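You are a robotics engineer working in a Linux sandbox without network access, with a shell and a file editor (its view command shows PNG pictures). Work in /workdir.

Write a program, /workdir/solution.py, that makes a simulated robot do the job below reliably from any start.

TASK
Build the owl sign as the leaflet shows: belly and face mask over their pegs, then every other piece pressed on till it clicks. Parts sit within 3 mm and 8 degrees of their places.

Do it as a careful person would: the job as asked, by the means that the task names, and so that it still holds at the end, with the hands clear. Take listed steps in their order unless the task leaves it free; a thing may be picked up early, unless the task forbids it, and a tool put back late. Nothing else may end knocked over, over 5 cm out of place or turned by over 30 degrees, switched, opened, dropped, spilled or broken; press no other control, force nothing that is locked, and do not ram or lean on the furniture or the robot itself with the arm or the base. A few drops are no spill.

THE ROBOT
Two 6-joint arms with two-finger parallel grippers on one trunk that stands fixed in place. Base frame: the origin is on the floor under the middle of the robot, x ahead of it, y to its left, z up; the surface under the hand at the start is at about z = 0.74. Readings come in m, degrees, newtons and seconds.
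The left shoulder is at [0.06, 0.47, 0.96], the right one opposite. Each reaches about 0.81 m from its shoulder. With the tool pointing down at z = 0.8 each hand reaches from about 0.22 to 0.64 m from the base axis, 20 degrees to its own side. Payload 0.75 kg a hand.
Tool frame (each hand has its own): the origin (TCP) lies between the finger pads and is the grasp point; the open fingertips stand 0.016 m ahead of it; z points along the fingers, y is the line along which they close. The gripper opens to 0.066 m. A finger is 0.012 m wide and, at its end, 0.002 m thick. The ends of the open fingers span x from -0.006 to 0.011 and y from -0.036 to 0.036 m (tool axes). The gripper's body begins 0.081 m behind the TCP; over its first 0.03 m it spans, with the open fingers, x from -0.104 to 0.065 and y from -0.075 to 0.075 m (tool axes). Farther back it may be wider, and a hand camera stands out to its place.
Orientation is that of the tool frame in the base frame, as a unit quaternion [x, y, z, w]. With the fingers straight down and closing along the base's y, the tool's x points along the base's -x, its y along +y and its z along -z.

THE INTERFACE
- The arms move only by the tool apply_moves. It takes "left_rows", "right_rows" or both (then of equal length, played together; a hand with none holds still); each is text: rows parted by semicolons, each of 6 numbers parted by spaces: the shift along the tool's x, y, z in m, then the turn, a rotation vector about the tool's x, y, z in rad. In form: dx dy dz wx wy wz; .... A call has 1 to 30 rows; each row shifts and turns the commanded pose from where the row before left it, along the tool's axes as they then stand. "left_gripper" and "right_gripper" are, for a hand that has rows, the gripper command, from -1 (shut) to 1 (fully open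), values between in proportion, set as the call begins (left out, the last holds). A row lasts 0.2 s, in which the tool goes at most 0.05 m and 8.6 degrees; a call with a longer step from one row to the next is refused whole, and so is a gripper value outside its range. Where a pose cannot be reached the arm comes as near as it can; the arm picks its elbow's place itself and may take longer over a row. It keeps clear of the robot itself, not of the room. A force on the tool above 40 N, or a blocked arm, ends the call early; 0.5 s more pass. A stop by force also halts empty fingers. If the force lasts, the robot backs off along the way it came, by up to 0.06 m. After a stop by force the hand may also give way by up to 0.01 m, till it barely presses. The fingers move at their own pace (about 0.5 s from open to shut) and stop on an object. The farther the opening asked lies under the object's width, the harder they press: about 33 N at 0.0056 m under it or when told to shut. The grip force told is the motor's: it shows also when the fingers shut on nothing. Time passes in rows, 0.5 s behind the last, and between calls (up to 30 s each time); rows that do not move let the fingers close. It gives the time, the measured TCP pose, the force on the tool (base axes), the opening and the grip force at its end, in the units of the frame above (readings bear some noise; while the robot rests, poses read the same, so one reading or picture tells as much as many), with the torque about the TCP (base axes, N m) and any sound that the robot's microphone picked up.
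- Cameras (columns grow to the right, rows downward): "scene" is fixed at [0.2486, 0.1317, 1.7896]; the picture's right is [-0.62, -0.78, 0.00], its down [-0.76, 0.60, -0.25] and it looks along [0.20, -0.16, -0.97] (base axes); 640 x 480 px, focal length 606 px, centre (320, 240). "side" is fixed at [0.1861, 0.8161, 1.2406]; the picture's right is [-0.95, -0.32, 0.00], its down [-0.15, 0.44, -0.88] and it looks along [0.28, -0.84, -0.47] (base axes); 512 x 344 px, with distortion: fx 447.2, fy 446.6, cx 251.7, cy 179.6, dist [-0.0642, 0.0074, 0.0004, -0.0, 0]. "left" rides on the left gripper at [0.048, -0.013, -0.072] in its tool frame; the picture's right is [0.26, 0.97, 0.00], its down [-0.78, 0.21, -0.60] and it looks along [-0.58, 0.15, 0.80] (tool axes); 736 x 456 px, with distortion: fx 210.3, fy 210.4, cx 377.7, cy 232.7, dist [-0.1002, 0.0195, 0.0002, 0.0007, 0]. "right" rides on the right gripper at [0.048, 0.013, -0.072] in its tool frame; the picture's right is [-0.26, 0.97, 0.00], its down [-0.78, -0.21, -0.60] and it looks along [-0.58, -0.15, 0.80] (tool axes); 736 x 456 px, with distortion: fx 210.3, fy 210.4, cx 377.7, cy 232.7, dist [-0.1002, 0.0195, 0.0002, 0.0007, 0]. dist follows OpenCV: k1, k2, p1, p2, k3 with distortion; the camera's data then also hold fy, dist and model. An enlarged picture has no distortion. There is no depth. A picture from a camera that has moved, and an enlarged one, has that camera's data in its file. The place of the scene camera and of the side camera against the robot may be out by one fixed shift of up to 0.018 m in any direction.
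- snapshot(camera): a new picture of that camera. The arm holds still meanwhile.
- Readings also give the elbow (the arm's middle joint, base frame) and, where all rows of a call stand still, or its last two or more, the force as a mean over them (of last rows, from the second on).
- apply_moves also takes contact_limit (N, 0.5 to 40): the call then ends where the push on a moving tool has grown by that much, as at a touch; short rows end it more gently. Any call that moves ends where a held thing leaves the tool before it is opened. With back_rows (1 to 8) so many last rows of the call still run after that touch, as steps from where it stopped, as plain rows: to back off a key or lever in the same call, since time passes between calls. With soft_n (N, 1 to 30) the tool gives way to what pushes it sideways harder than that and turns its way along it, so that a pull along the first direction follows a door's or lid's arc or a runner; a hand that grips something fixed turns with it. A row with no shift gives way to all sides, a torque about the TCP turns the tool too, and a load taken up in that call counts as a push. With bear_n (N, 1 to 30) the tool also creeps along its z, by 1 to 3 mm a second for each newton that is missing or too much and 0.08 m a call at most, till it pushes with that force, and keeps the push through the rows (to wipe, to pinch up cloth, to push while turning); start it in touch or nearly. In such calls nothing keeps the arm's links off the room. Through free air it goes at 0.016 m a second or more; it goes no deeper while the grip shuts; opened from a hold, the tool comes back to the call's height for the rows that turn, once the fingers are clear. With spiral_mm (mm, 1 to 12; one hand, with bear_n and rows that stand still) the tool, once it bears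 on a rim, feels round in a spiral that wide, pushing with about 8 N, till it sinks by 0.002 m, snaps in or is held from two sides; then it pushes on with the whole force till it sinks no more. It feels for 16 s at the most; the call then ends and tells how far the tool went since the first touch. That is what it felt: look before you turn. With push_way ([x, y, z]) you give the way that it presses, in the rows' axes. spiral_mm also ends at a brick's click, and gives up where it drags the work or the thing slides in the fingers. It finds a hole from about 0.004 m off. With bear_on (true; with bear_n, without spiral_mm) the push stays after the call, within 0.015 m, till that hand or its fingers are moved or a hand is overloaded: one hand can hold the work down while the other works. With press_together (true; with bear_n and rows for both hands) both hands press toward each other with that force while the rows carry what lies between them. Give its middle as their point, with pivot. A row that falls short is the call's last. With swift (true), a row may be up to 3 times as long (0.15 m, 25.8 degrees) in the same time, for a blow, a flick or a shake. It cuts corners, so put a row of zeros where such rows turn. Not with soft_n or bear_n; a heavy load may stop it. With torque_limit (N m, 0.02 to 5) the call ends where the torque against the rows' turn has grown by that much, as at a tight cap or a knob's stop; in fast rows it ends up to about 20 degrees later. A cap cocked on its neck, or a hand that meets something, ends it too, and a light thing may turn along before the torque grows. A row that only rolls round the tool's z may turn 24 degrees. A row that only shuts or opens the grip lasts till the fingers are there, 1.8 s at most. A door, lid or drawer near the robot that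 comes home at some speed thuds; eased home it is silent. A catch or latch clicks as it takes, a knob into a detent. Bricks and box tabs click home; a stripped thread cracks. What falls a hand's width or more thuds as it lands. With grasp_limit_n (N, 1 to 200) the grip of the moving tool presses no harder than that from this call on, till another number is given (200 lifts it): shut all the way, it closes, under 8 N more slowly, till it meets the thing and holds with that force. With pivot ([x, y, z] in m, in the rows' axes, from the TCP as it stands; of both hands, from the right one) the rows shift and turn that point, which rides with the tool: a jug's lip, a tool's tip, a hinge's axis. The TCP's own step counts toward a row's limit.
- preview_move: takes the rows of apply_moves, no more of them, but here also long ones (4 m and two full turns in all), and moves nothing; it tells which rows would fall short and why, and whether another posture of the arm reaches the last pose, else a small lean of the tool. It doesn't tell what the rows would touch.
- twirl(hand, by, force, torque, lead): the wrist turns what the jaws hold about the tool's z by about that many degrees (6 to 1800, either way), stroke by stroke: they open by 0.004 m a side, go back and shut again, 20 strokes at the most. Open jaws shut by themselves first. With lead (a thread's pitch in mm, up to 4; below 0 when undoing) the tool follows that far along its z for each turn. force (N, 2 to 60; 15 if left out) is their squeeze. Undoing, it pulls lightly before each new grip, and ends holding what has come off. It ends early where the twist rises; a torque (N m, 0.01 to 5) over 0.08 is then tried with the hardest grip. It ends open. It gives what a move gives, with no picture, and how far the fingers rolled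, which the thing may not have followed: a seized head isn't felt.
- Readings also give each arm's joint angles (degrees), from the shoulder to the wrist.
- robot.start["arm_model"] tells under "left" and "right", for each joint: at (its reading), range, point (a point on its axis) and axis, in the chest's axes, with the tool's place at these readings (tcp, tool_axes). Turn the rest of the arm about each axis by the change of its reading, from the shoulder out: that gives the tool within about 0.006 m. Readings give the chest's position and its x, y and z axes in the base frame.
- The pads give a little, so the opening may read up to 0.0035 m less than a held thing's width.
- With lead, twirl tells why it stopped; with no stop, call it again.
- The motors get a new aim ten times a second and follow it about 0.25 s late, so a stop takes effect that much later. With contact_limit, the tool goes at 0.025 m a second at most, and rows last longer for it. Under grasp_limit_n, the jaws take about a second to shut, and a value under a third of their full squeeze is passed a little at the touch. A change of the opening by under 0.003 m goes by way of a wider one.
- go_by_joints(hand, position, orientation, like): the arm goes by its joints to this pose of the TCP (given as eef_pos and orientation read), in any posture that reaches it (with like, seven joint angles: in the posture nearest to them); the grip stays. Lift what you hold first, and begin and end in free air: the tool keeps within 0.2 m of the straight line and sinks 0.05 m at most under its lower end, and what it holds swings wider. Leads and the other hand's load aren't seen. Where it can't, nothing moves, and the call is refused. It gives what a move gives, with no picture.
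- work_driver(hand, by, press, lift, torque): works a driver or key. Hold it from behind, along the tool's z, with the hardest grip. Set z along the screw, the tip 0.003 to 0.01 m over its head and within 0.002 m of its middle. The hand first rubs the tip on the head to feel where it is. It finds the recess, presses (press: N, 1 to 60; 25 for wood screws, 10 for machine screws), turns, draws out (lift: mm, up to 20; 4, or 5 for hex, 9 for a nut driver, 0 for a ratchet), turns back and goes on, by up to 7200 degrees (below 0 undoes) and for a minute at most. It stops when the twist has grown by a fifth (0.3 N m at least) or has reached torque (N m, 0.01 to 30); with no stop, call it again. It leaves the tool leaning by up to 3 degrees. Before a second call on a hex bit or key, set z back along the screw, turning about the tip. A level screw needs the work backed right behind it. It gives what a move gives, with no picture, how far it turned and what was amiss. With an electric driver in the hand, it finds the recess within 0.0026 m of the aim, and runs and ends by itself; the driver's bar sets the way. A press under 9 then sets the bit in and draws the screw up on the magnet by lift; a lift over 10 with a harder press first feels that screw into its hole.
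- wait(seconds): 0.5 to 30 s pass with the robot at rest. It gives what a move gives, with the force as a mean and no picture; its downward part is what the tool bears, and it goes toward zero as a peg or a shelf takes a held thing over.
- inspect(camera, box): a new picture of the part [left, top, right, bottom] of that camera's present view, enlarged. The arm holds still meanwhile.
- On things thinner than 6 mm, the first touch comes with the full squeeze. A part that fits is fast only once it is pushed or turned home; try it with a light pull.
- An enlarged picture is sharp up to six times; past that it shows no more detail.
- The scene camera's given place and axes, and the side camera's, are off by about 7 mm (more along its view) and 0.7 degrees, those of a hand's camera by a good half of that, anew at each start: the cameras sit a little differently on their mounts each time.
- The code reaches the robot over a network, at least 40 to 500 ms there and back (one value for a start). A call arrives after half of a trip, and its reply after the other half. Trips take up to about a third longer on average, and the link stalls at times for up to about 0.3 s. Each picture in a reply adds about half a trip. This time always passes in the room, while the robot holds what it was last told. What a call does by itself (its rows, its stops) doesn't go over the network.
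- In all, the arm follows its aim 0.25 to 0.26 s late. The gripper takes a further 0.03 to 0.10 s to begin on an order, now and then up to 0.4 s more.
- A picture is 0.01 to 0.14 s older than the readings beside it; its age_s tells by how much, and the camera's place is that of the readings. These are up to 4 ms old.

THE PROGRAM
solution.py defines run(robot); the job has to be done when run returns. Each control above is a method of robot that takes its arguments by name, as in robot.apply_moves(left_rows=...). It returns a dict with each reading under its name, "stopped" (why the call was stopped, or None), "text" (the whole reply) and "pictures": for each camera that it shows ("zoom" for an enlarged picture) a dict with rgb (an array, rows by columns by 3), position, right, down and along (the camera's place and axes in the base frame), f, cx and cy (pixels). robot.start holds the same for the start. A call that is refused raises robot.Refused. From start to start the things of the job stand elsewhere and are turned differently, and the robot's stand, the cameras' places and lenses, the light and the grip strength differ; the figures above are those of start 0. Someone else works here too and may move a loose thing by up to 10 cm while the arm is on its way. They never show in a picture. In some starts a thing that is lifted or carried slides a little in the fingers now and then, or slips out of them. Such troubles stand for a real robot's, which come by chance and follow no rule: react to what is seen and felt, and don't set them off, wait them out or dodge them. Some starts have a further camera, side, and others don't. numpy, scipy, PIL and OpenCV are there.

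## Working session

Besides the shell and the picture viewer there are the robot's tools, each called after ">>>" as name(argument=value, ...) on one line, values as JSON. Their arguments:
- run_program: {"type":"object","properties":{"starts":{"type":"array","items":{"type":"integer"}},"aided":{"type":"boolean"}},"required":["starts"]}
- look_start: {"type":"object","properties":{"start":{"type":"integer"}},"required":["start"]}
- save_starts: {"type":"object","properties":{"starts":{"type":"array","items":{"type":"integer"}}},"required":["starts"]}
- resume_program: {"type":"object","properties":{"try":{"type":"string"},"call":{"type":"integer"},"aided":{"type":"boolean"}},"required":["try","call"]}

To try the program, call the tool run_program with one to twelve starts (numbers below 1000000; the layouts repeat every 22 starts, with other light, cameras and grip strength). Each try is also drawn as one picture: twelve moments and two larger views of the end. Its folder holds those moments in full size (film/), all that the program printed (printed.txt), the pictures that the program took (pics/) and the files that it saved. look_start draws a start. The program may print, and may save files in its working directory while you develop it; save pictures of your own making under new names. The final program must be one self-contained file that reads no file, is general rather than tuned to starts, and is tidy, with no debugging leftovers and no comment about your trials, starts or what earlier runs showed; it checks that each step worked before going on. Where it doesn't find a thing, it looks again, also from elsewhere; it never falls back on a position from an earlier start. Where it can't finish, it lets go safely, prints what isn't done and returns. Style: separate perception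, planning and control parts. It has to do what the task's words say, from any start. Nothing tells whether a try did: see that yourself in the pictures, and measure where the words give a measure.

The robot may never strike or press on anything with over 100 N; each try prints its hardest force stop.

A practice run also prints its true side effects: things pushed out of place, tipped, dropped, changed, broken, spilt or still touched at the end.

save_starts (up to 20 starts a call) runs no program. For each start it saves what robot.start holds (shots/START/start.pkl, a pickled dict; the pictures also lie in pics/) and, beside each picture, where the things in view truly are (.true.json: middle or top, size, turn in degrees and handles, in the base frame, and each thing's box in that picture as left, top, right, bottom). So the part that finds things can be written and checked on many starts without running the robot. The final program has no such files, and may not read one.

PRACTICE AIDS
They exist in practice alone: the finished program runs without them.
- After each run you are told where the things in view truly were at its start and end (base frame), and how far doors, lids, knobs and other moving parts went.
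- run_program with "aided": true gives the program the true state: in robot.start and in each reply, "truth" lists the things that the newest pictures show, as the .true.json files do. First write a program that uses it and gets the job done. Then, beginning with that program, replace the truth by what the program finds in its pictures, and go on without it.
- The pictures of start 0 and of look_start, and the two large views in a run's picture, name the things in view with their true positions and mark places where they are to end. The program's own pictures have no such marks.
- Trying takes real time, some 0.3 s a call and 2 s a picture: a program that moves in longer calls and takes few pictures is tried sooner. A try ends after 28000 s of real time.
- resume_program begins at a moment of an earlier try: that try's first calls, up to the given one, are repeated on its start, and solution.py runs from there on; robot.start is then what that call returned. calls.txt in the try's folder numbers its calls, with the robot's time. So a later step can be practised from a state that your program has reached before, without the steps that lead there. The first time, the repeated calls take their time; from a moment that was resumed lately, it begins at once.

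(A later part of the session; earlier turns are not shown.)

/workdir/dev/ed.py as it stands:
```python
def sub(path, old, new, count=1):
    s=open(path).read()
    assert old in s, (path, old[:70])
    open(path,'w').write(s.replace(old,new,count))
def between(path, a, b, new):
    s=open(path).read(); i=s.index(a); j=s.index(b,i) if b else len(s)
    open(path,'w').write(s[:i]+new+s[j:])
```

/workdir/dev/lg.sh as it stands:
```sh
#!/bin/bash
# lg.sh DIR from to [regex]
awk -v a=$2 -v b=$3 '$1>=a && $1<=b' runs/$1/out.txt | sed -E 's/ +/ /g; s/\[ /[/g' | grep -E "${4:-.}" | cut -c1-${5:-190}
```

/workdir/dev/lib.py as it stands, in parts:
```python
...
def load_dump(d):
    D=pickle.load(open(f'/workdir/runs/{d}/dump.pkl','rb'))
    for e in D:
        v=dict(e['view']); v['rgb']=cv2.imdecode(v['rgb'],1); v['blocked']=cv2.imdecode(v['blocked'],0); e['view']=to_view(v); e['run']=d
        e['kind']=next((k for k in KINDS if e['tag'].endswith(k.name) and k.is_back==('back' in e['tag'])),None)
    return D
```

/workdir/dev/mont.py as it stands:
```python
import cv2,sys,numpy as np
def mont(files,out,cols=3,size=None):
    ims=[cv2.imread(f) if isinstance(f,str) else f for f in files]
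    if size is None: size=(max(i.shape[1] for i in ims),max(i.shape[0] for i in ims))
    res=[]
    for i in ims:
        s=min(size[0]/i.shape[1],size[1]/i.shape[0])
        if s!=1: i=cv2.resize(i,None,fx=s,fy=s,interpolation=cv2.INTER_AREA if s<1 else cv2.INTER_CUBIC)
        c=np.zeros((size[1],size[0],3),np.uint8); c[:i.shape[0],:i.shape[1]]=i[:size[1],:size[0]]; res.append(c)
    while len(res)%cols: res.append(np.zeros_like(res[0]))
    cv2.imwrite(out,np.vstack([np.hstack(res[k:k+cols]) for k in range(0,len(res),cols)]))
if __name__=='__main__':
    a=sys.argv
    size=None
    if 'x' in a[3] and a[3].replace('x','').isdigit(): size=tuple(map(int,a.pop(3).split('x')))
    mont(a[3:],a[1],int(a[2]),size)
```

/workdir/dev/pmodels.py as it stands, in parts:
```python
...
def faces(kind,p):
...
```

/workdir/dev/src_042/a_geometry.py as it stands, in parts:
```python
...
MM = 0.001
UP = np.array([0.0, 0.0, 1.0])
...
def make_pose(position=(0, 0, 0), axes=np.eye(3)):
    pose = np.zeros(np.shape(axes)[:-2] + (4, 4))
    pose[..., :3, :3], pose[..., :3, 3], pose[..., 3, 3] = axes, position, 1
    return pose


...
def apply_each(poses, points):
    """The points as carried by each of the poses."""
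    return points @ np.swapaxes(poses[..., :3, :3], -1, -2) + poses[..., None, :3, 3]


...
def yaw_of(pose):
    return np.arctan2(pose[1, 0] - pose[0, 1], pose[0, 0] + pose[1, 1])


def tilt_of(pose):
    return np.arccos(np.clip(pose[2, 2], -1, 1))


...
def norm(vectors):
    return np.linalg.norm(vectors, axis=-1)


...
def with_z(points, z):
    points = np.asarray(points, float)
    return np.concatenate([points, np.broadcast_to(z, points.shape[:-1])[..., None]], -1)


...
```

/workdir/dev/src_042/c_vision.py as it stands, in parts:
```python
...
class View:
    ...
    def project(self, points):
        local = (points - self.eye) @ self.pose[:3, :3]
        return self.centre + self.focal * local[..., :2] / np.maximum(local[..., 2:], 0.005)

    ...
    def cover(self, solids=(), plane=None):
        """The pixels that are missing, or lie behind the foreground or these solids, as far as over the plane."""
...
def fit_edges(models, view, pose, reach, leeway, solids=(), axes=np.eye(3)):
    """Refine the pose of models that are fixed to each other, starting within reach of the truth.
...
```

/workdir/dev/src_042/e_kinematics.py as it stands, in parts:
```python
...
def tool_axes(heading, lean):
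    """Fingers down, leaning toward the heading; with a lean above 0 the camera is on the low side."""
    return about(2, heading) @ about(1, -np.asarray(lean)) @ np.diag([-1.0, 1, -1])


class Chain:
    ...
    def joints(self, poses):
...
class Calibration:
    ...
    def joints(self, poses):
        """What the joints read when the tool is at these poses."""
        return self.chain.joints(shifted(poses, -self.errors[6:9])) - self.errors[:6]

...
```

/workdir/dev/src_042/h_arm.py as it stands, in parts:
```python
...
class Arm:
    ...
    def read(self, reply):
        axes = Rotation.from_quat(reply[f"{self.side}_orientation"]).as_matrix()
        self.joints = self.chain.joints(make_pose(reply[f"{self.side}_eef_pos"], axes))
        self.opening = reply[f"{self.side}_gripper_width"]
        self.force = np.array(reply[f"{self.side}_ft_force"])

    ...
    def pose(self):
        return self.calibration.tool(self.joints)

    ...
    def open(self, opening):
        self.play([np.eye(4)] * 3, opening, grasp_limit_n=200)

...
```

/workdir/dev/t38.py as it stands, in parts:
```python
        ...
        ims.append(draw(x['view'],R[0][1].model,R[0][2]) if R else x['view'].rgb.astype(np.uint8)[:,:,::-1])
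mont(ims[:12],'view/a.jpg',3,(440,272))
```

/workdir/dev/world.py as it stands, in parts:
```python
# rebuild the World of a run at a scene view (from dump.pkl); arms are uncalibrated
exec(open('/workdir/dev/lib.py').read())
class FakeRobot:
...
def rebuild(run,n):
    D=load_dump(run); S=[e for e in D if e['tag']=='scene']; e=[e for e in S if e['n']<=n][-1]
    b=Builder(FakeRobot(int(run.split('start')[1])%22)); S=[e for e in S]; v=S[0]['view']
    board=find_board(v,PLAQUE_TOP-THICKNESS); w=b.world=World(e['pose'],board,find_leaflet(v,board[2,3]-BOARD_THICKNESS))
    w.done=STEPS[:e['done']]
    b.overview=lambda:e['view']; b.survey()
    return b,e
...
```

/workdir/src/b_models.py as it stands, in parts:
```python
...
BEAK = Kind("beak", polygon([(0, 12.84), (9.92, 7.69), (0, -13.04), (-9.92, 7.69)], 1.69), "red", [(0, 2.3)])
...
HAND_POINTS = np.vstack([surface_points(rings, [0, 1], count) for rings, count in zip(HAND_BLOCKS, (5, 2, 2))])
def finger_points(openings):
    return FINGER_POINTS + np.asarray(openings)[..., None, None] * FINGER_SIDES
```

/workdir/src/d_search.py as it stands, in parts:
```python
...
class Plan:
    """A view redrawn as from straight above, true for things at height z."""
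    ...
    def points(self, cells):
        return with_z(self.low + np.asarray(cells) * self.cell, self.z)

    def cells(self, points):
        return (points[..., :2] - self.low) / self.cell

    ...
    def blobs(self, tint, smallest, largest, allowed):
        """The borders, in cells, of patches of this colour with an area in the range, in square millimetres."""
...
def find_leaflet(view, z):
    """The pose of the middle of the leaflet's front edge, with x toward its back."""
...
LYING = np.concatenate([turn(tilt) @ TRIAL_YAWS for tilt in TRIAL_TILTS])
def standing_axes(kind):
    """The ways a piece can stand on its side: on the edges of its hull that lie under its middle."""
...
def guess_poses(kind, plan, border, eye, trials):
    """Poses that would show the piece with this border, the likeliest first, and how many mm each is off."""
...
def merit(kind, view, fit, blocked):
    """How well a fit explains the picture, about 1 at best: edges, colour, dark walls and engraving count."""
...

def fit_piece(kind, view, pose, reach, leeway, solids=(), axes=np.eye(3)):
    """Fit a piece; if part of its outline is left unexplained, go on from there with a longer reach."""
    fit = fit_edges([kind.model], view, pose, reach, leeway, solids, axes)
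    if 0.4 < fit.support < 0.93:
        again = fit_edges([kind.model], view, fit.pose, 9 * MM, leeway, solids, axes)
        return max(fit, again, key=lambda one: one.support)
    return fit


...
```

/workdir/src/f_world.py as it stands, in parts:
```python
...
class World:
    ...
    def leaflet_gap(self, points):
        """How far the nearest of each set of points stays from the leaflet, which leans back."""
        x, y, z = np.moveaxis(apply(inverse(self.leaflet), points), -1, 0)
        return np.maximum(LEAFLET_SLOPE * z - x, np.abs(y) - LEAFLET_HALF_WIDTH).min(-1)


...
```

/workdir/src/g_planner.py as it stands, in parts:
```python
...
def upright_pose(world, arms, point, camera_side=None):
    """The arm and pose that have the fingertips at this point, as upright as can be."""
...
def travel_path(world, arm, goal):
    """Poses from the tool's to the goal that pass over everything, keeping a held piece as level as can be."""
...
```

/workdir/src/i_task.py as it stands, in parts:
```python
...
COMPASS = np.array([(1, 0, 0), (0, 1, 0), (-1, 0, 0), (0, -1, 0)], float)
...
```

>>> run_program(starts=[1108,1116,1120,1117], aided=true)

```text
start 1108: the program ran to its end; ended at 1174 s after 528 calls; force stops 0; side effects: none; picture: runs/043_start1108/film.png
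truly, at the start (base frame, m): owl plaque middle [0.488, 0.025, 0.764], turned -90.0 degrees; owl belly middle [0.352, 0.198, 0.752], turned 4.0 degrees; owl face mask middle [0.633, 0.368, 0.753], turned 80.0 degrees; owl branch middle [0.566, -0.264, 0.754], turned 81.0 degrees; owl right wing middle [0.312, -0.162, 0.745], turned -16.0 degrees; owl left wing middle [0.435, 0.192, 0.754], turned -4.0 degrees; owl beak middle [0.667, 0.118, 0.745], turned 55.0 degrees; owl eye middle [0.382, -0.371, 0.745], turned -88.0 degrees; owl eye middle [0.496, -0.255, 0.754], turned -175.0 degrees; owl moon middle [0.545, 0.402, 0.745], turned 126.0 degrees; beige work board middle [0.493, 0.025, 0.744], turned -90.0 degrees
truly, at the end (base frame, m): owl plaque middle [0.488, 0.025, 0.764], turned -90.0 degrees; owl belly middle [0.452, 0.026, 0.767], turned -90.0 degrees; owl face mask middle [0.527, 0.026, 0.767], turned -90.0 degrees; owl branch middle [0.566, -0.264, 0.754], turned 81.0 degrees; owl right wing middle [0.461, -0.011, 0.777], turned -90.0 degrees; owl left wing middle [0.461, 0.061, 0.777], turned -90.0 degrees; owl beak middle [0.509, 0.025, 0.777], turned -90.0 degrees; owl eye middle [0.534, -0.004, 0.777], turned 134.0 degrees; owl eye middle [0.534, 0.054, 0.777], turned 117.0 degrees; owl moon middle [0.485, 0.302, 0.767], turned 155.0 degrees; beige work board middle [0.493, 0.025, 0.744], turned -90.0 degrees; owl sign leaflet middle [0.814, 0.013, 0.873], turned -86.0 degrees
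Setback: the beak is not where it was.
Setback: the moon is not where it was.
CRASH n.py", line 1191, in cells
    return np.clip(np.rint((points[..., :2] - self.LOW) / MM), 0,
                            ~~~~~~^^^^^^^^^
TypeError: tuple indices must be integers or slices, not tuple

start 1116: the program ran to its end; ended at 788 s after 349 calls; force stops 0; side effects: none; picture: runs/043_start1116/film.png
truly, at the start (base frame, m): owl plaque middle [0.488, 0.025, 0.764], turned -90.0 degrees; owl belly middle [0.456, 0.19, 0.754], turned -157.0 degrees; owl face mask middle [0.341, 0.182, 0.752], turned -179.0 degrees; owl branch middle [0.565, -0.269, 0.754], turned 153.0 degrees; owl right wing middle [0.291, 0.032, 0.745], turned -132.0 degrees; owl left wing middle [0.439, 0.36, 0.754], turned -27.0 degrees; owl beak middle [0.563, -0.153, 0.754], turned 149.0 degrees; owl eye middle [0.272, -0.093, 0.745], turned 34.0 degrees; owl eye middle [0.364, -0.271, 0.754], turned -3.0 degrees; owl moon middle [0.665, 0.148, 0.745], turned 10.0 degrees; beige work board middle [0.493, 0.025, 0.744], turned -90.0 degrees
truly, at the end (base frame, m): owl plaque middle [0.486, 0.027, 0.764], turned -91.0 degrees; owl belly middle [0.45, 0.027, 0.767], turned -91.0 degrees; owl face mask middle [0.526, 0.026, 0.767], turned -91.0 degrees; owl branch middle [0.565, -0.269, 0.754], turned 153.0 degrees; owl right wing middle [0.459, -0.009, 0.777], turned -90.0 degrees; owl left wing middle [0.46, 0.063, 0.777], turned -91.0 degrees; owl beak middle [0.464, -0.255, 0.756], turned -2.0 degrees; owl eye middle [0.272, -0.093, 0.745], turned 34.0 degrees; owl eye middle [0.364, -0.271, 0.754], turned -3.0 degrees; owl moon middle [0.665, 0.148, 0.745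], turned 10.0 degrees; beige work board middle [0.493, 0.025, 0.744], turned -90.0 degrees; owl sign leaflet middle [0.81, -0.061, 0.873], turned -92.0 degrees
Setback: the right wing is not where it was.
CRASH n.py", line 1191, in cells
    return np.clip(np.rint((points[..., :2] - self.LOW) / MM), 0,
                            ~~~~~~^^^^^^^^^
TypeError: tuple indices must be integers or slices, not tuple

start 1120: the program ran to its end; ended at 1260 s after 600 calls; force stops 0; side effects: none; picture: runs/043_start1120/film.png
truly, at the start (base frame, m): owl plaque middle [0.409, 0.039, 0.764], turned -2.0 degrees; owl belly middle [0.31, 0.255, 0.745], turned 43.0 degrees; owl face mask middle [0.642, 0.269, 0.751], turned 60.0 degrees; owl branch middle [0.407, -0.367, 0.745], turned 21.0 degrees; owl right wing middle [0.424, -0.218, 0.754], turned 178.0 degrees; owl left wing middle [0.514, 0.382, 0.751], turned -178.0 degrees; owl beak middle [0.515, -0.302, 0.754], turned -48.0 degrees; owl eye middle [0.592, -0.058, 0.754], turned 129.0 degrees; owl eye middle [0.348, -0.154, 0.751], turned -163.0 degrees; owl moon middle [0.523, 0.269, 0.754], turned -87.0 degrees; beige work board middle [0.493, 0.025, 0.744], turned -90.0 degrees
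truly, at the end (base frame, m): owl plaque middle [0.41, 0.042, 0.764], turned -1.0 degrees; owl belly middle [0.41, 0.006, 0.767], turned -2.0 degrees; owl face mask middle [0.411, 0.082, 0.767], turned -2.0 degrees; owl branch middle [0.407, -0.367, 0.745], turned 21.0 degrees; owl right wing middle [0.446, 0.014, 0.777], turned -1.0 degrees; owl left wing middle [0.374, 0.016, 0.777], turned -2.0 degrees; owl beak middle [0.411, 0.064, 0.777], turned -1.0 degrees; owl eye middle [0.382, 0.089, 0.777], turned 173.0 degrees; owl eye middle [0.44, 0.087, 0.777], turned -137.0 degrees; owl moon middle [0.465, 0.298, 0.767], turned 160.0 degrees; beige work board middle [0.493, 0.025, 0.744], turned -90.0 degrees; owl sign leaflet middle [0.828, 0.047, 0.873], turned -90.0 degrees
Setback: the right wing is not where it was.
Setback: the beak is not where it was.
Setback: the moon is not where it was.
CRASH n.py", line 1191, in cells
    return np.clip(np.rint((points[..., :2] - self.LOW) / MM), 0,
                            ~~~~~~^^^^^^^^^
TypeError: tuple indices must be integers or slices, not tuple

start 1117: the program ran to its end; ended at 1155 s after 512 calls; force stops 0; side effects: none; picture: runs/043_start1117/film.png
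truly, at the start (base frame, m): owl plaque middle [0.416, -0.009, 0.764], turned 170.0 degrees; owl belly middle [0.61, 0.002, 0.754], turned 32.0 degrees; owl face mask middle [0.609, 0.139, 0.754], turned 77.0 degrees; owl branch middle [0.539, -0.313, 0.754], turned 83.0 degrees; owl right wing middle [0.287, -0.295, 0.745], turned 10.0 degrees; owl left wing middle [0.393, 0.239, 0.754], turned 109.0 degrees; owl beak middle [0.343, -0.317, 0.752], turned 169.0 degrees; owl eye middle [0.443, -0.169, 0.754], turned -83.0 degrees; owl eye middle [0.586, -0.164, 0.754], turned -31.0 degrees; owl moon middle [0.481, 0.319, 0.754], turned -70.0 degrees; beige work board middle [0.494, 0.002, 0.744], turned -92.0 degrees
truly, at the end (base frame, m): owl plaque middle [0.417, -0.004, 0.764], turned 169.0 degrees; owl belly middle [0.425, 0.031, 0.767], turned 169.0 degrees; owl face mask middle [0.41, -0.043, 0.767], turned 168.0 degrees; owl branch middle [0.539, -0.313, 0.754], turned 83.0 degrees; owl right wing middle [0.387, 0.03, 0.777], turned 169.0 degrees; owl left wing middle [0.458, 0.016, 0.777], turned 169.0 degrees; owl beak middle [0.413, -0.025, 0.777], turned 169.0 degrees; owl eye middle [0.38, -0.043, 0.777], turned 4.0 degrees; owl eye middle [0.437, -0.055, 0.777], turned 2.0 degrees; owl moon middle [0.482, 0.282, 0.767], turned 160.0 degrees; beige work board middle [0.494, 0.002, 0.744], turned -92.0 degrees; owl sign leaflet middle [0.809, 0.048, 0.873], turned -88.0 degrees
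Setback: the moon is not where it was.
CRASH n.py", line 1191, in cells
    return np.clip(np.rint((points[..., :2] - self.LOW) / MM), 0,
                            ~~~~~~^^^^^^^^^
TypeError: tuple indices must be integers or slices, not tuple
```

```bash
cd /workdir; for s in 1108 1116 1120 1117; do echo "## $s"; dev/lg.sh 043_start$s 150 900 "FLIP|SETB|DONE|odd [a-z]|find .* t[0-9]|rest |patches|back|pick.*lean -?[4-6]" 150 | sed -E 's/ q \[[^]]*\]//; s/<locate|<size_up<prepare//'; done
```

```text
## 1108
 167 305.2 === DONE left wing
 167 305.2 === FLIP right wing
 175 328.3 pick right wing cost 10.9 right tip [-0.7 5.7 -4.8] lean 40 w 33.8 1.2s
 178 339.7 pick right wing cost 9.8 right tip [-0.7 2.7 -4.8] lean 40 w 33.8 1.2s
 187 353.4 rest 4.382090518330721
 228 433.3 === DONE right wing
 228 433.3 === FLIP beak
 237 456.4 pick beak cost 13.2 left tip [0.1 4.9 -4.8] lean 40 w 23.0 0.4s
 249 471.5 rest 6.352428317925919
 262 494.4 odd beak [504. 310. 756.] t90;
 265 510.2 find see_piece beak 0.60 [494.9 305.3 754.1] t29 n[-0.5 0.1 0.9]
 269 522.2 === SETBACK beak the beak is not where it was
 277 532.7 odd beak [504. 310. 756.] t90;
 277 532.7 patches [[495.8 303.5 759. ]
 280 552.2 find search<mount beak 0.83 [497. 308.7 756.5] t90 n[0.5 0.9 0. ]
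 280 552.2 find search<mount beak 0.85 [497.3 308.7 756.9] t90 n[0.5 0.9 -0. ]
 280 552.2 find search<mount beak 0.84 [497.8 308.7 757.3] t90 n[0.5 0.9 -0. ]
 323 630.6 === DONE beak
 323 630.6 === FLIP eye
 340 661.4 rest 5.580705517264442
 354 689.6 odd eye [456. -259. 768.] t90;
 354 689.6 patches [[450.2 -262.7 759. ]
 357 707.3 find search<mount eye-back 0.88 [449.2 -271.3 767.3] t90 n[0.3 -1. -0. ]
 405 796.9 === DONE eye
 438 851.1 === DONE eye
 438 851.1 === FLIP moon
 456 883.3 rest 5.2955944217922815
 468 905.5 odd moon [485. 302. 767.] t90;
 472 919.7 === SETBACK moon the moon is not where it was
 481 933.6 odd moon [485. 302. 767.] t90;
 481 933.6 patches [[567.6 -247.4 759. ]
 528 1173.7 find search<mount moon 0.42 [463.1 14.7 767.8] t34 n[-0.6 0.1 0.8]
 528 1173.7 Traceback (most recent call last):
## 1116
 155 273.6 === DONE left wing
 155 273.6 === FLIP right wing
 177 315.2 rest 2.7633835513057186
 193 344.1 odd right wing [430. -288. 754.] t180;
 193 344.1 pick right wing cost 0.6 right tip [-0.7 10. -5.9] lean -4 w 33.8 0.1s
 197 360.1 === SETBACK right wing the right wing is not where it was
 208 375.9 odd right wing [430. -288. 754.] t180;
 208 375.9 patches [[419.2 -286.9 759. ]
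 211 397.6 find search<mount right wing-back 0.94 [419. -287.3 758.4] t1 n[0. -0. 1.]
 211 397.6 find search<mount right wing-back 0.94 [419.1 -287.3 758.4] t1 n[0. -0. 1.]
 211 397.6 find search<mount right wing-back 0.94 [419.1 -287.3 758.4] t1 n[0. -0. 1.]
 211 397.6 pick right wing cost 6.2 right tip [0.7 5.7 -4.8] lean -40 w 33.8 0.7s
 243 470.2 find see_piece right wing 0.93 [447.1 -228.6 758.2] t1 n[-0. -0. 1.]
 268 509.3 === DONE right wing
 268 509.3 === FLIP beak
 293 550.2 rest 5.55352143568197
 308 579.8 odd beak [464. -255. 756.] t90;
 308 579.8 patches [[452.7 -256.3 759. ]
 315 614.4 find search<mount beak-back 0.69 [454.3 -253.5 751.6] t6 n[0.1 0. 1. ]
 315 614.4 find search<mount beak-back 0.68 [454.5 -252.3 752.8] t6 n[0.1 -0. 1. ]
 315 614.4 find search<mount beak-back 0.61 [455.2 -248.3 757.1] t8 n[0.1 -0.1 1. ] beak 0.44 [458. -223.4 786.6] t33 n[-0.5 -0.3 0.8]
 319 632.6 find search<mount beak 0.64 [455.5 -245.1 745.3] t2 n[-0. -0. 1.]
 319 632.6 find search<mount beak 0.61 [455.3 -247.4 747.7] t1 n[-0. -0. 1.]
 319 632.6 find search<mount beak 0.49 [455.1 -250.8 751.1] t2 n[0. 0. 1.]
 349 787.8 Traceback (most recent call last):
## 1120
 158 283.4 === DONE left wing
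 158 283.4 === FLIP right wing
 179 319.5 rest 2.4238839324052277
 195 349.5 odd right wing [418. -237. 754.] t180;
 198 362.8 find see_piece right wing 0.44 [436.2 -247.8 759.9] t8 n[0.1 -0. 1. ]
 198 362.8 === SETBACK right wing the right wing is not where it was
 208 375.9 odd right wing [418. -237. 754.] t180;
 208 375.9 patches [[436.6 -244.4 759. ]
 211 391.9 find search<mount right wing-back 0.95 [435.1 -248.1 758. ] t1 n[0. 0. 1.]
 211 391.9 find search<mount right wing-back 0.95 [435.2 -248.1 758.1] t1 n[0. 0. 1.]
 211 391.9 find search<mount right wing-back 0.95 [435.3 -248.1 758.2] t1 n[0. 0. 1.]
 211 391.9 pick right wing cost 6.0 right tip [0.7 5.7 -4.8] lean -40 w 33.8 0.6s
 242 451.5 patches [[435.8 -240. 759. ]
 245 469.0 find search<fetch right wing 1.23 [434.9 -243. 758.3] t1 n[0. 0. 1.]
 245 469.0 find search<fetch right wing 1.23 [435. -243. 758.4] t1 n[0. 0. 1.]
 245 469.0 find search<fetch right wing 1.23 [435.1 -243. 758.6] t0 n[0. 0. 1.]
 276 526.5 === DONE right wing
 276 526.5 === FLIP beak
 297 561.6 rest 5.023688583983955
 312 584.1 odd beak [454. -289. 756.] t90;
 315 596.5 === SETBACK beak the beak is not where it was
 325 607.3 odd beak [454. -289. 756.] t90;
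 325 607.3 patches [[474.4 -294.5 759. ]]
 328 623.3 find search<mount beak 0.76 [476.2 -302. 756.7] t90 n[0.5 -0.9 -0. ]
 375 706.3 === DONE beak
 375 706.3 === FLIP eye
 394 740.1 rest 3.188486018586886
 409 764.6 odd eye [521. -242. 768.] t90;
 409 764.6 patches [[541.4 -252.5 759. ]
 412 782.2 find search<mount eye 0.79 [539.1 -255.8 766.7] t90 n[0.3 -1. 0. ]
 412 782.2 find search<mount eye 0.80 [539.2 -255.8 766.7] t90 n[0.3 -1. 0. ]
 440 836.6 === DONE eye
 448 844.8 odd eye [521. -242. 768.] t90;
 448 844.8 patches [[541.5 -252.5 759. ]
 451 863.8 find search<mount eye 0.77 [539.2 -256. 766.8] t90 n[0.3 -1. 0. ]
 451 863.8 find search<mount eye 0.75 [539.2 -256.1 766.8] t90 n[0.3 -1. 0. ]
 510 968.3 === DONE eye
 510 968.3 === FLIP moon
 521 992.2 pick moon cost 8.0 left tip [2.2 -0.7 -4.8] lean -40 w 40.0 0.9s
 533 1008.6 rest 2.8732116331225326
 548 1037.7 odd moon [465. 298. 767.] t90;
 551 1052.0 === SETBACK moon the moon is not where it was
 561 1065.2 odd moon [465. 298. 767.] t90;
 561 1065.2 patches [[834.5 -174.3 759. ]
 600 1259.4 find search<mount moon 0.42 [426.6 -23.3 771.6] t25 n[0.3 -0.3 0.9]
 600 1259.4 find search<mount moon 0.50 [427. -15. 794.4] t8 n[-0. -0.1 1. ]
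 600 1259.4 Traceback (most recent call last):
## 1117
 170 322.1 === DONE left wing
 170 322.1 === FLIP right wing
 176 329.9 odd beak [342. -317. 752.] t37;
 186 354.3 === SETBACK the right wing is not in the hand
 194 363.9 odd beak [342. -317. 752.] t37;
 194 363.9 pick right wing cost 5.5 right tip [-0.7 9.6 -6.3] lean 6 w 33.8 0.3s
 197 376.3 pick right wing cost 2.0 right tip [-0.7 7.6 -7.6] lean 4 w 33.7 0.2s
 223 415.7 === DONE right wing
 223 415.7 === FLIP beak
 229 423.5 odd beak [342. -317. 752.] t37;
 240 444.8 rest 3.4005543366944257
 254 470.8 odd beak [378. -310. 756.] t90;
 254 470.8 patches [[380. -296.9 759. ]]
 257 491.0 find search<mount beak 0.77 [382.5 -301.7 756.1] t88 n[0.5 -0.9 0. ]
 257 491.0 find search<mount beak 0.78 [382.8 -301.7 756.3] t88 n[0.5 -0.9 0. ]
 257 491.0 find search<mount beak 0.78 [383.3 -301.7 756.8] t88 n[0.5 -0.9 0. ]
 303 572.7 === DONE beak
 303 572.7 === FLIP eye
 322 607.7 rest 5.2214595105778
 335 632.4 odd eye [446. -305. 768.] t90;
 335 632.4 patches [[449.3 -293.3 759. ]
 338 651.6 find search<mount eye 0.84 [449.2 -297.9 767.2] t90 n[0.3 -1. -0. ]
 338 651.6 find search<mount eye 0.83 [449.3 -297.9 767.3] t90 n[0.3 -1. -0. ]
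 338 651.6 find search<mount eye 0.83 [449.4 -297.9 767.3] t90 n[0.3 -1. -0. ]
 369 707.0 === DONE eye
 375 716.0 odd eye [446. -305. 768.] t90;
 375 716.0 patches [[449.4 -293.3 759. ]
 378 735.4 find search<mount eye 0.83 [449.3 -297.9 766.8] t90 n[0.3 -1. -0. ]
 422 815.4 === DONE eye
 422 815.4 === FLIP moon
 440 848.5 rest 4.395287265867963
 453 877.1 odd moon [482. 282. 767.] t90;
 457 899.9 === SETBACK moon the moon is not where it was
 466 913.9 odd moon [482. 282. 767.] t90;
 466 913.9 patches [[548.5 -278.4 759. ]
 512 1154.9 Traceback (most recent call last):
```

```bash
cd /workdir; python3 - <<'EOF'
exec(open('/workdir/dev/lib.py').read())
ims=[]
def crop(e,p,h=60):
    im=e['view'].rgb.astype(np.uint8)[:,:,::-1]; c=e['view'].project(np.array(p)).astype(int); return im[c[1]-h:c[1]+h,c[0]-int(1.6*h):c[0]+int(1.6*h)]
for run,n,p,a,b in (('043_start1108',481,(.478,.297,.765),500,520),('043_start1120',561,(.485,.29,.765),575,595),('043_start1116',308,(.453,-.256,.76),309,322)):
    D=load_dump(run); ims.append(crop([e for e in D if e['n']==n and e['tag']=='scene'][0],p)); seen=set(); k=0
    for e in D:
        if e['tag'].startswith('find') and a<=e['n']<=b and e['n'] not in seen and k<3:
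            seen.add(e['n']); k+=1; im=e['view'].rgb.astype(np.uint8)[:,:,::-1].copy(); cv2.putText(im,str(e['n']),(5,25),0,.8,(255,0,255),2); ims.append(im)
    while len(ims)%4: ims.append(np.zeros((10,16,3),np.uint8))
mont(ims,'view/a.jpg',4,(400,248))
EOF
dev/lg.sh 043_start1108 481 528 "patches|find" 130 | head -30;  dev/lg.sh 043_start1108 481 482 "patches" 230; grep -A3 "481 .* patches" runs/043_start1108/out.txt
```

```text
 481 933.6 patches [[567.6 -247.4 759. ]
 484 948.5 find search<locate<mount
 487 966.4 find search<locate<mount
 489 977.3 find search<locate<mount
 491 987.6 find search<locate<mount
 493 996.9 find search<locate<mount
 496 1015.8 find search<locate<mount
 498 1027.7 find search<locate<mount
 500 1039.3 find search<locate<mount
 504 1057.5 find search<locate<mount
 506 1067.0 find search<locate<mount
 508 1077.8 find search<locate<mount
 510 1087.9 find search<locate<mount
 515 1107.8 find search<locate<mount
 519 1127.2 find search<locate<mount
 521 1139.0 find search<locate<mount
 523 1149.6 find search<locate<mount
 528 1173.7 find search<locate<mount
 528 1173.7 find search<locate<mount moon 0.42 [463.1 14.7 767.8] t34 n[-0.6 0.1 0.8]
 481 933.6 patches [[567.6 -247.4 759. ]
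 481  933.6 patches [[ 567.6 -247.4  759. ]
 [ 559.8 -293.6  759. ]
 [ 504.8  405.2  759. ]]
 483  948.5  mv r travel<looks<search p [ 647.5 -247.2  822.1] err [ -1.7   0.2 -13.5  -0.6   1.5   0.2] F [-4.5 -2.4  0.4] w 65.8
```

View /workdir/view/a.jpg

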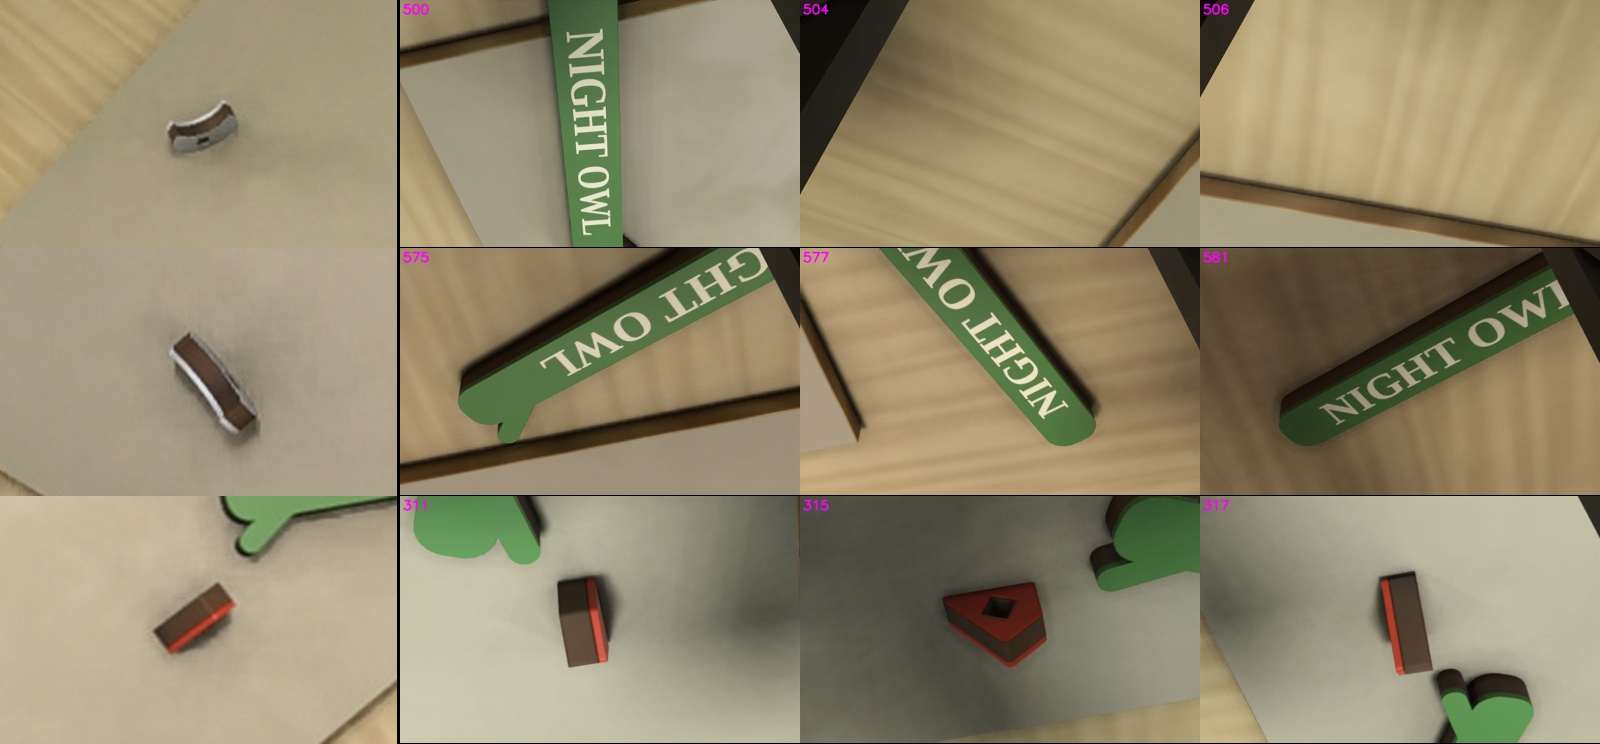

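```bash
cd /workdir; cat > /tmp/e7.py <<'EOF'
exec(open('dev/ed.py').read())
sub('src/d_search.py','''def fit_piece(''','''def find_changes(before, after, z):
    """The places where two views by one camera differ most."""
    old, new = Plan(before, z, MM), Plan(after, z, MM)
    change, places = cv2.GaussianBlur(norm(new.logs - old.logs) * (old.seen & new.seen), (0, 0), 4), []
    while len(places) < 3 and change.max() > 0.15:
        cell = cv2.minMaxLoc(change)[3]
        places.append(new.points(cell))
        cv2.circle(change, cell, 45, 0, -1)
    return places


def fit_piece(''')
EOF
python3 /tmp/e7.py; cat > dev/t39.py <<'EOF'
exec(open('/workdir/dev/lib.py').read())
for run,pairs in (('043_start1108',((236,262),(236,277),(329,354),(444,481))),('043_start1120',((283,325),(381,409),(516,561))),('043_start1116',((274,308),)),('043_start1117',((428,466),)),('042_start1103',((365,390),(365,502))),('039_start1106',((490,525),))):
    S=[e for e in load_dump(run) if e['tag']=='scene']
    for a,b in pairs:
        A=min(S,key=lambda e:abs(e['n']-a)); B=min(S,key=lambda e:abs(e['n']-b)); old,new=Plan(A['view'],.759,MM),Plan(B['view'],.759,MM)
        ch=cv2.GaussianBlur(norm(new.logs-old.logs)*(old.seen&new.seen),(0,0),4)
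        print(run,A['n'],B['n'],[(*(p[:2]*1e3).round().astype(int).tolist(),round(float(ch[tuple(np.rint(new.cells(p)).astype(int)[::-1])]),2)) for p in find_changes(A['view'],B['view'],.759)],[(np.array(t['centre'][:2])*1e3) for t in B['truth'] if t['tilt']>80 and 'leaf' not in t['name']],round(float(np.median(ch)),3))
D=load_dump('043_start1116')
for n,k in ((315,BEAK.faces[1]),(319,BEAK)):
    v=[e for e in D if e['n']==n][0]['view']; plan=Plan(v,.761,MM); T=np.concatenate([LYING,standing_axes(k)])
    spots=sorted([guess_poses(k,plan,b,v.eye,T) for b in plan.blobs(k.tint,.4*k.area,1.3*k.area,lambda p:True)],key=lambda g:g[0][0])
    print(n,len(spots))
    for miss,p in spots[0] if spots else ():
        f=fit_edges([k.model],v,p,3*MM,[.01,.01,.005,.15,.15,.3]); print(f' miss {miss:.2f} t{np.degrees(tilt_of(p)):.0f} -> t{np.degrees(tilt_of(f.pose)):.0f} sup {f.support:.2f} e {f.error:.2f} merit {merit(k,v,f,v.cover()):.2f}')
EOF
python3 dev/t39.py
```

```text
043_start1108 234 262 [(494, 301, 1.71), (645, 107, 1.03)] [array([504., 310.])] 0.01
043_start1108 234 277 [(495, 300, 1.71), (645, 107, 1.03)] [array([504., 310.])] 0.01
043_start1108 329 354 [(439, -271, 1.29), (489, -261, 1.14)] [array([ 456., -259.])] 0.01
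043_start1108 444 481 [(475, 300, 1.13), (545, 385, 1.08)] [array([485., 302.])] 0.01
043_start1120 284 325 [(472, -293, 1.9), (532, -298, 1.43)] [array([ 454., -289.])] 0.01
043_start1120 383 409 [(363, -162, 1.55), (540, -248, 1.47)] [array([ 521., -242.])] 0.01
043_start1120 519 561 [(472, 293, 1.24), (517, 264, 0.64)] [array([465., 298.])] 0.01
043_start1116 276 308 [(450, -255, 1.52), (541, -158, 1.12)] [array([ 464., -255.])] 0.008
043_start1117 428 466 [(475, 309, 1.01)] [array([482., 282.])] 0.009
042_start1103 365 390 [(337, -282, 1.34), (536, -112, 0.94)] [array([ 556., -102.])] 0.009
042_start1103 365 502 [(805, -190, 2.11), (752, -184, 2.1), (819, -242, 1.99)] [array([ 556., -102.])] 0.01
039_start1106 488 525 [(557, -381, 0.95), (509, -398, 0.82), (448, -397, 0.78)] [array([ 474., -413.])] 0.009
315 9
 miss 0.75 t0 -> t6 sup 0.80 e 0.11 merit 0.67
 miss 1.18 t90 -> t90 sup 0.99 e 0.09 merit 0.81
 miss 1.45 t14 -> t20 sup 0.36 e 0.14 merit 0.21
 miss 1.52 t14 -> t15 sup 0.42 e 0.18 merit 0.26
319 10
 miss 0.79 t14 -> t2 sup 0.78 e 0.20 merit 0.62
 miss 1.43 t90 -> t93 sup 0.81 e 0.23 merit 0.49
 miss 1.66 t29 -> t30 sup 0.38 e 0.14 merit 0.23
 miss 1.78 t14 -> t1 sup 0.77 e 0.18 merit 0.61
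```

```bash
cd /workdir; python3 - <<'EOF'
exec(open('/workdir/dev/lib.py').read())
S=[e for e in load_dump('042_start1103') if e['tag']=='scene' and e['n']>=365]
for e in S: print(e['n'],[(t['centre'],t['yaw']) for t in e['truth'] if 'leaflet' in t['name']], np.round(np.array(find_changes(S[0]['view'],e['view'],.759))[:,:2]*1e3).tolist() if e['n']>365 else '')
A,B=S[0]['view'],[e for e in S if e['n']==502][0]['view']
mont([A.rgb.astype(np.uint8)[:,:,::-1],B.rgb.astype(np.uint8)[:,:,::-1],np.clip(np.abs(A.rgb-B.rgb)*3,0,255).astype(np.uint8)],'view/a.jpg',3,(520,520))
EOF
dev/lg.sh 042_start1103 390 396 " mv " 150;  dev/lg.sh 042_start1103 466 496 " mv " 150
```

```text
365 [] 
390 [] [[337.0, -282.0], [536.0, -112.0]]
429 [] [[805.0, -191.0], [752.0, -184.0], [819.0, -241.0]]
466 [] [[806.0, -190.0], [752.0, -184.0], [819.0, -241.0]]
502 [] [[805.0, -190.0], [752.0, -184.0], [819.0, -242.0]]
538 [] [[805.0, -190.0], [752.0, -184.0], [819.0, -242.0]]
573 [] [[806.0, -191.0], [752.0, -184.0], [819.0, -241.0]]
604 [] [[806.0, -190.0], [752.0, -184.0], [819.0, -241.0]]
 392 707.5 mv r travel<search<locate p [753.5 -304.4 805.3] err [-0.6 -9.9 -13.3 0.1 1.5 -1. ] F [-7.1 -4.1 3.7] w 65.6
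 395 729.5 mv r travel<search<locate p [500.6 -31.6 877.8] err [-8.5 3.9 -5.4 -0.9 -0.1 1. ] F [-4. -3.7 0. ] w 66.2
 469 1113.7 mv r travel<search<locate p [504.7 -37.9 869.5] err [-4.4 -2.3 -13.7 -1. 1.3 0.2] F [-3.5 -3.2 -0.2] w 66.2
 473 1140.1 mv r park<travel<search p [249.9 -528.7 1018.6] err [-0.1 1.3 -1.4 1.1 -1.4 0.1] F [2.6 -0.4 1.2] w 66.2
 474 1146.4 mv l travel<search<locate p [304.7 123.4 881.1] err [1.7 3.4 -4.9 0.9 0.3 -0.5] F [-1.7 2.5 -0.5] w 65.9
 477 1169.6 mv l travel<search<locate p [545.3 300.1 882.7] err [-1.7 0.1 -3.3 -0.4 0.6 0.4] F [-4.7 1.7 0.5] w 65.9
 480 1191.3 mv l travel<search<locate p [324.4 399.3 888.4] err [1.4 -0.7 2.4 -0.3 -1.1 -0.6] F [2.5 -0.4 0. ] w 65.9
 482 1206.4 mv l park<travel<search p [248.9 529.1 1018.5] err [-1.1 -0.9 -1.5 0.2 0.3 0.5] F [-0.4 -0.1 -1.4] w 65.9
 483 1212.7 mv r travel<search<locate p [301.9 -123. 878.6] err [-1.1 -3. -7.4 -0.8 0.7 -0.3] F [-1.3 -1. 0.7] w 66.2
 486 1236.0 mv r travel<search<locate p [546.7 -300.6 882. ] err [-0.3 -0.6 -4. 0.3 0.9 -0.1] F [-4.4 -1.1 -0.5] w 66.2
 488 1253.0 mv r travel<size_up<prepare p [537.2 -108.3 826.6] err [0.6 1.2 1.4 -0. -0.3 0.6] F [0.2 -0.3 1.2] w 66.2
 493 1263.6 mv r rise<recover<persist p [536.3 -111. 850. ] err [-0.7 -0.9 -4.5 -0.3 0.3 0. ] F [-0.2 0.8 -1.8] w 66.2
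 496 1278.9 mv r park<overview<survey p [248.9 -528.7 1022.1] err [-1.1 1.3 2.1 0.9 -1.6 0.1] F [2.1 -0.1 1.3] w 66.2
```

View /workdir/view/a.jpg

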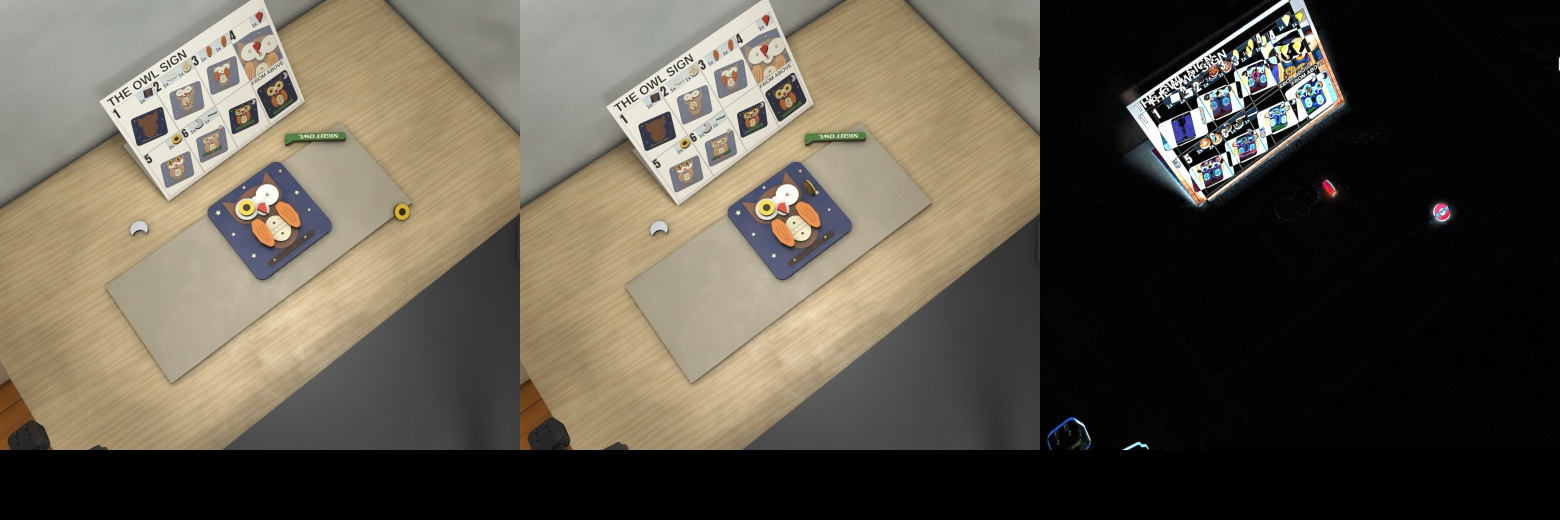

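```bash
cd /workdir; cat > dev/t40.py <<'EOF'
exec(open('/workdir/dev/world.py').read())
b,e=rebuild('042_start1103',390); w=b.world
S=[e for e in load_dump('042_start1103') if e['tag']=='scene']
for e in S:
    if e['n'] in (S[0]['n'],390,429): p=find_leaflet(e['view'],w.table); print(e['n'],p[:3,3]*1e3,np.degrees(yaw_of(p)))
arm=b.arms[1]; park=make_pose((0.25,-.53,1.02),tool_axes(0.,0.)); arm.joints=arm.calibration.joints(park)
pt=np.array([.8545,-.2944,.756])
for side in COMPASS:
    try: a,pose=upright_pose(w,b.arms,pt+.09*side+.05*UP,side)
    except Setback: continue
    pts=np.vstack([finger_points(.066),HAND_POINTS])
    P=np.array(travel_path(w,a,pose)); print(side,pose[:3,3]*1e3,np.degrees(a.calibration.joints(pose)).round(),(w.leaflet_gap(apply_each(P,pts))*1e3).round())
    a.joints=a.calibration.joints(pose); a.is_parked=False
    a2,nxt=upright_pose(w,b.arms,with_z(w.plaque[:2,3],w.table)+.13*UP); P=np.array(travel_path(w,a,nxt)); print((w.leaflet_gap(apply_each(P,pts))*1e3).round())
EOF
python3 dev/t40.py; cat shots/1103/pics/000_scene.true.json | python3 -c "
import json,sys
for t in json.load(sys.stdin)['things']:
    if 'leaf' in t['name']: print(t)"
```

```text
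30 [712. -85. 740.] 1.6500000000000041
390 [712. -85. 740.] 1.6500000000000041
429 [721. -58. 740.] 2.550000000000001
[-1.  0.  0.] [ 754.17 -294.4   818.58] [ 18.  60.  51. -36.  24.  45.] [477. 449. 421. 392. 362. 332. 302. 272. 243. 215. 187. 161. 136. 114.  93.  74.  57.  36.  10. -12. -30. -30.]
[-30.  -4.   9.  15.  22.  28.  34.  40.  46.  51.  57.  62.  67.  73.  78.  83.  88.  94.  99. 105. 110. 115. 121. 127. 132. 138. 145. 151. 157. 164. 171. 177. 184. 192. 199. 206. 213. 215. 218.
 220. 221. 222. 222. 212. 212.]
```

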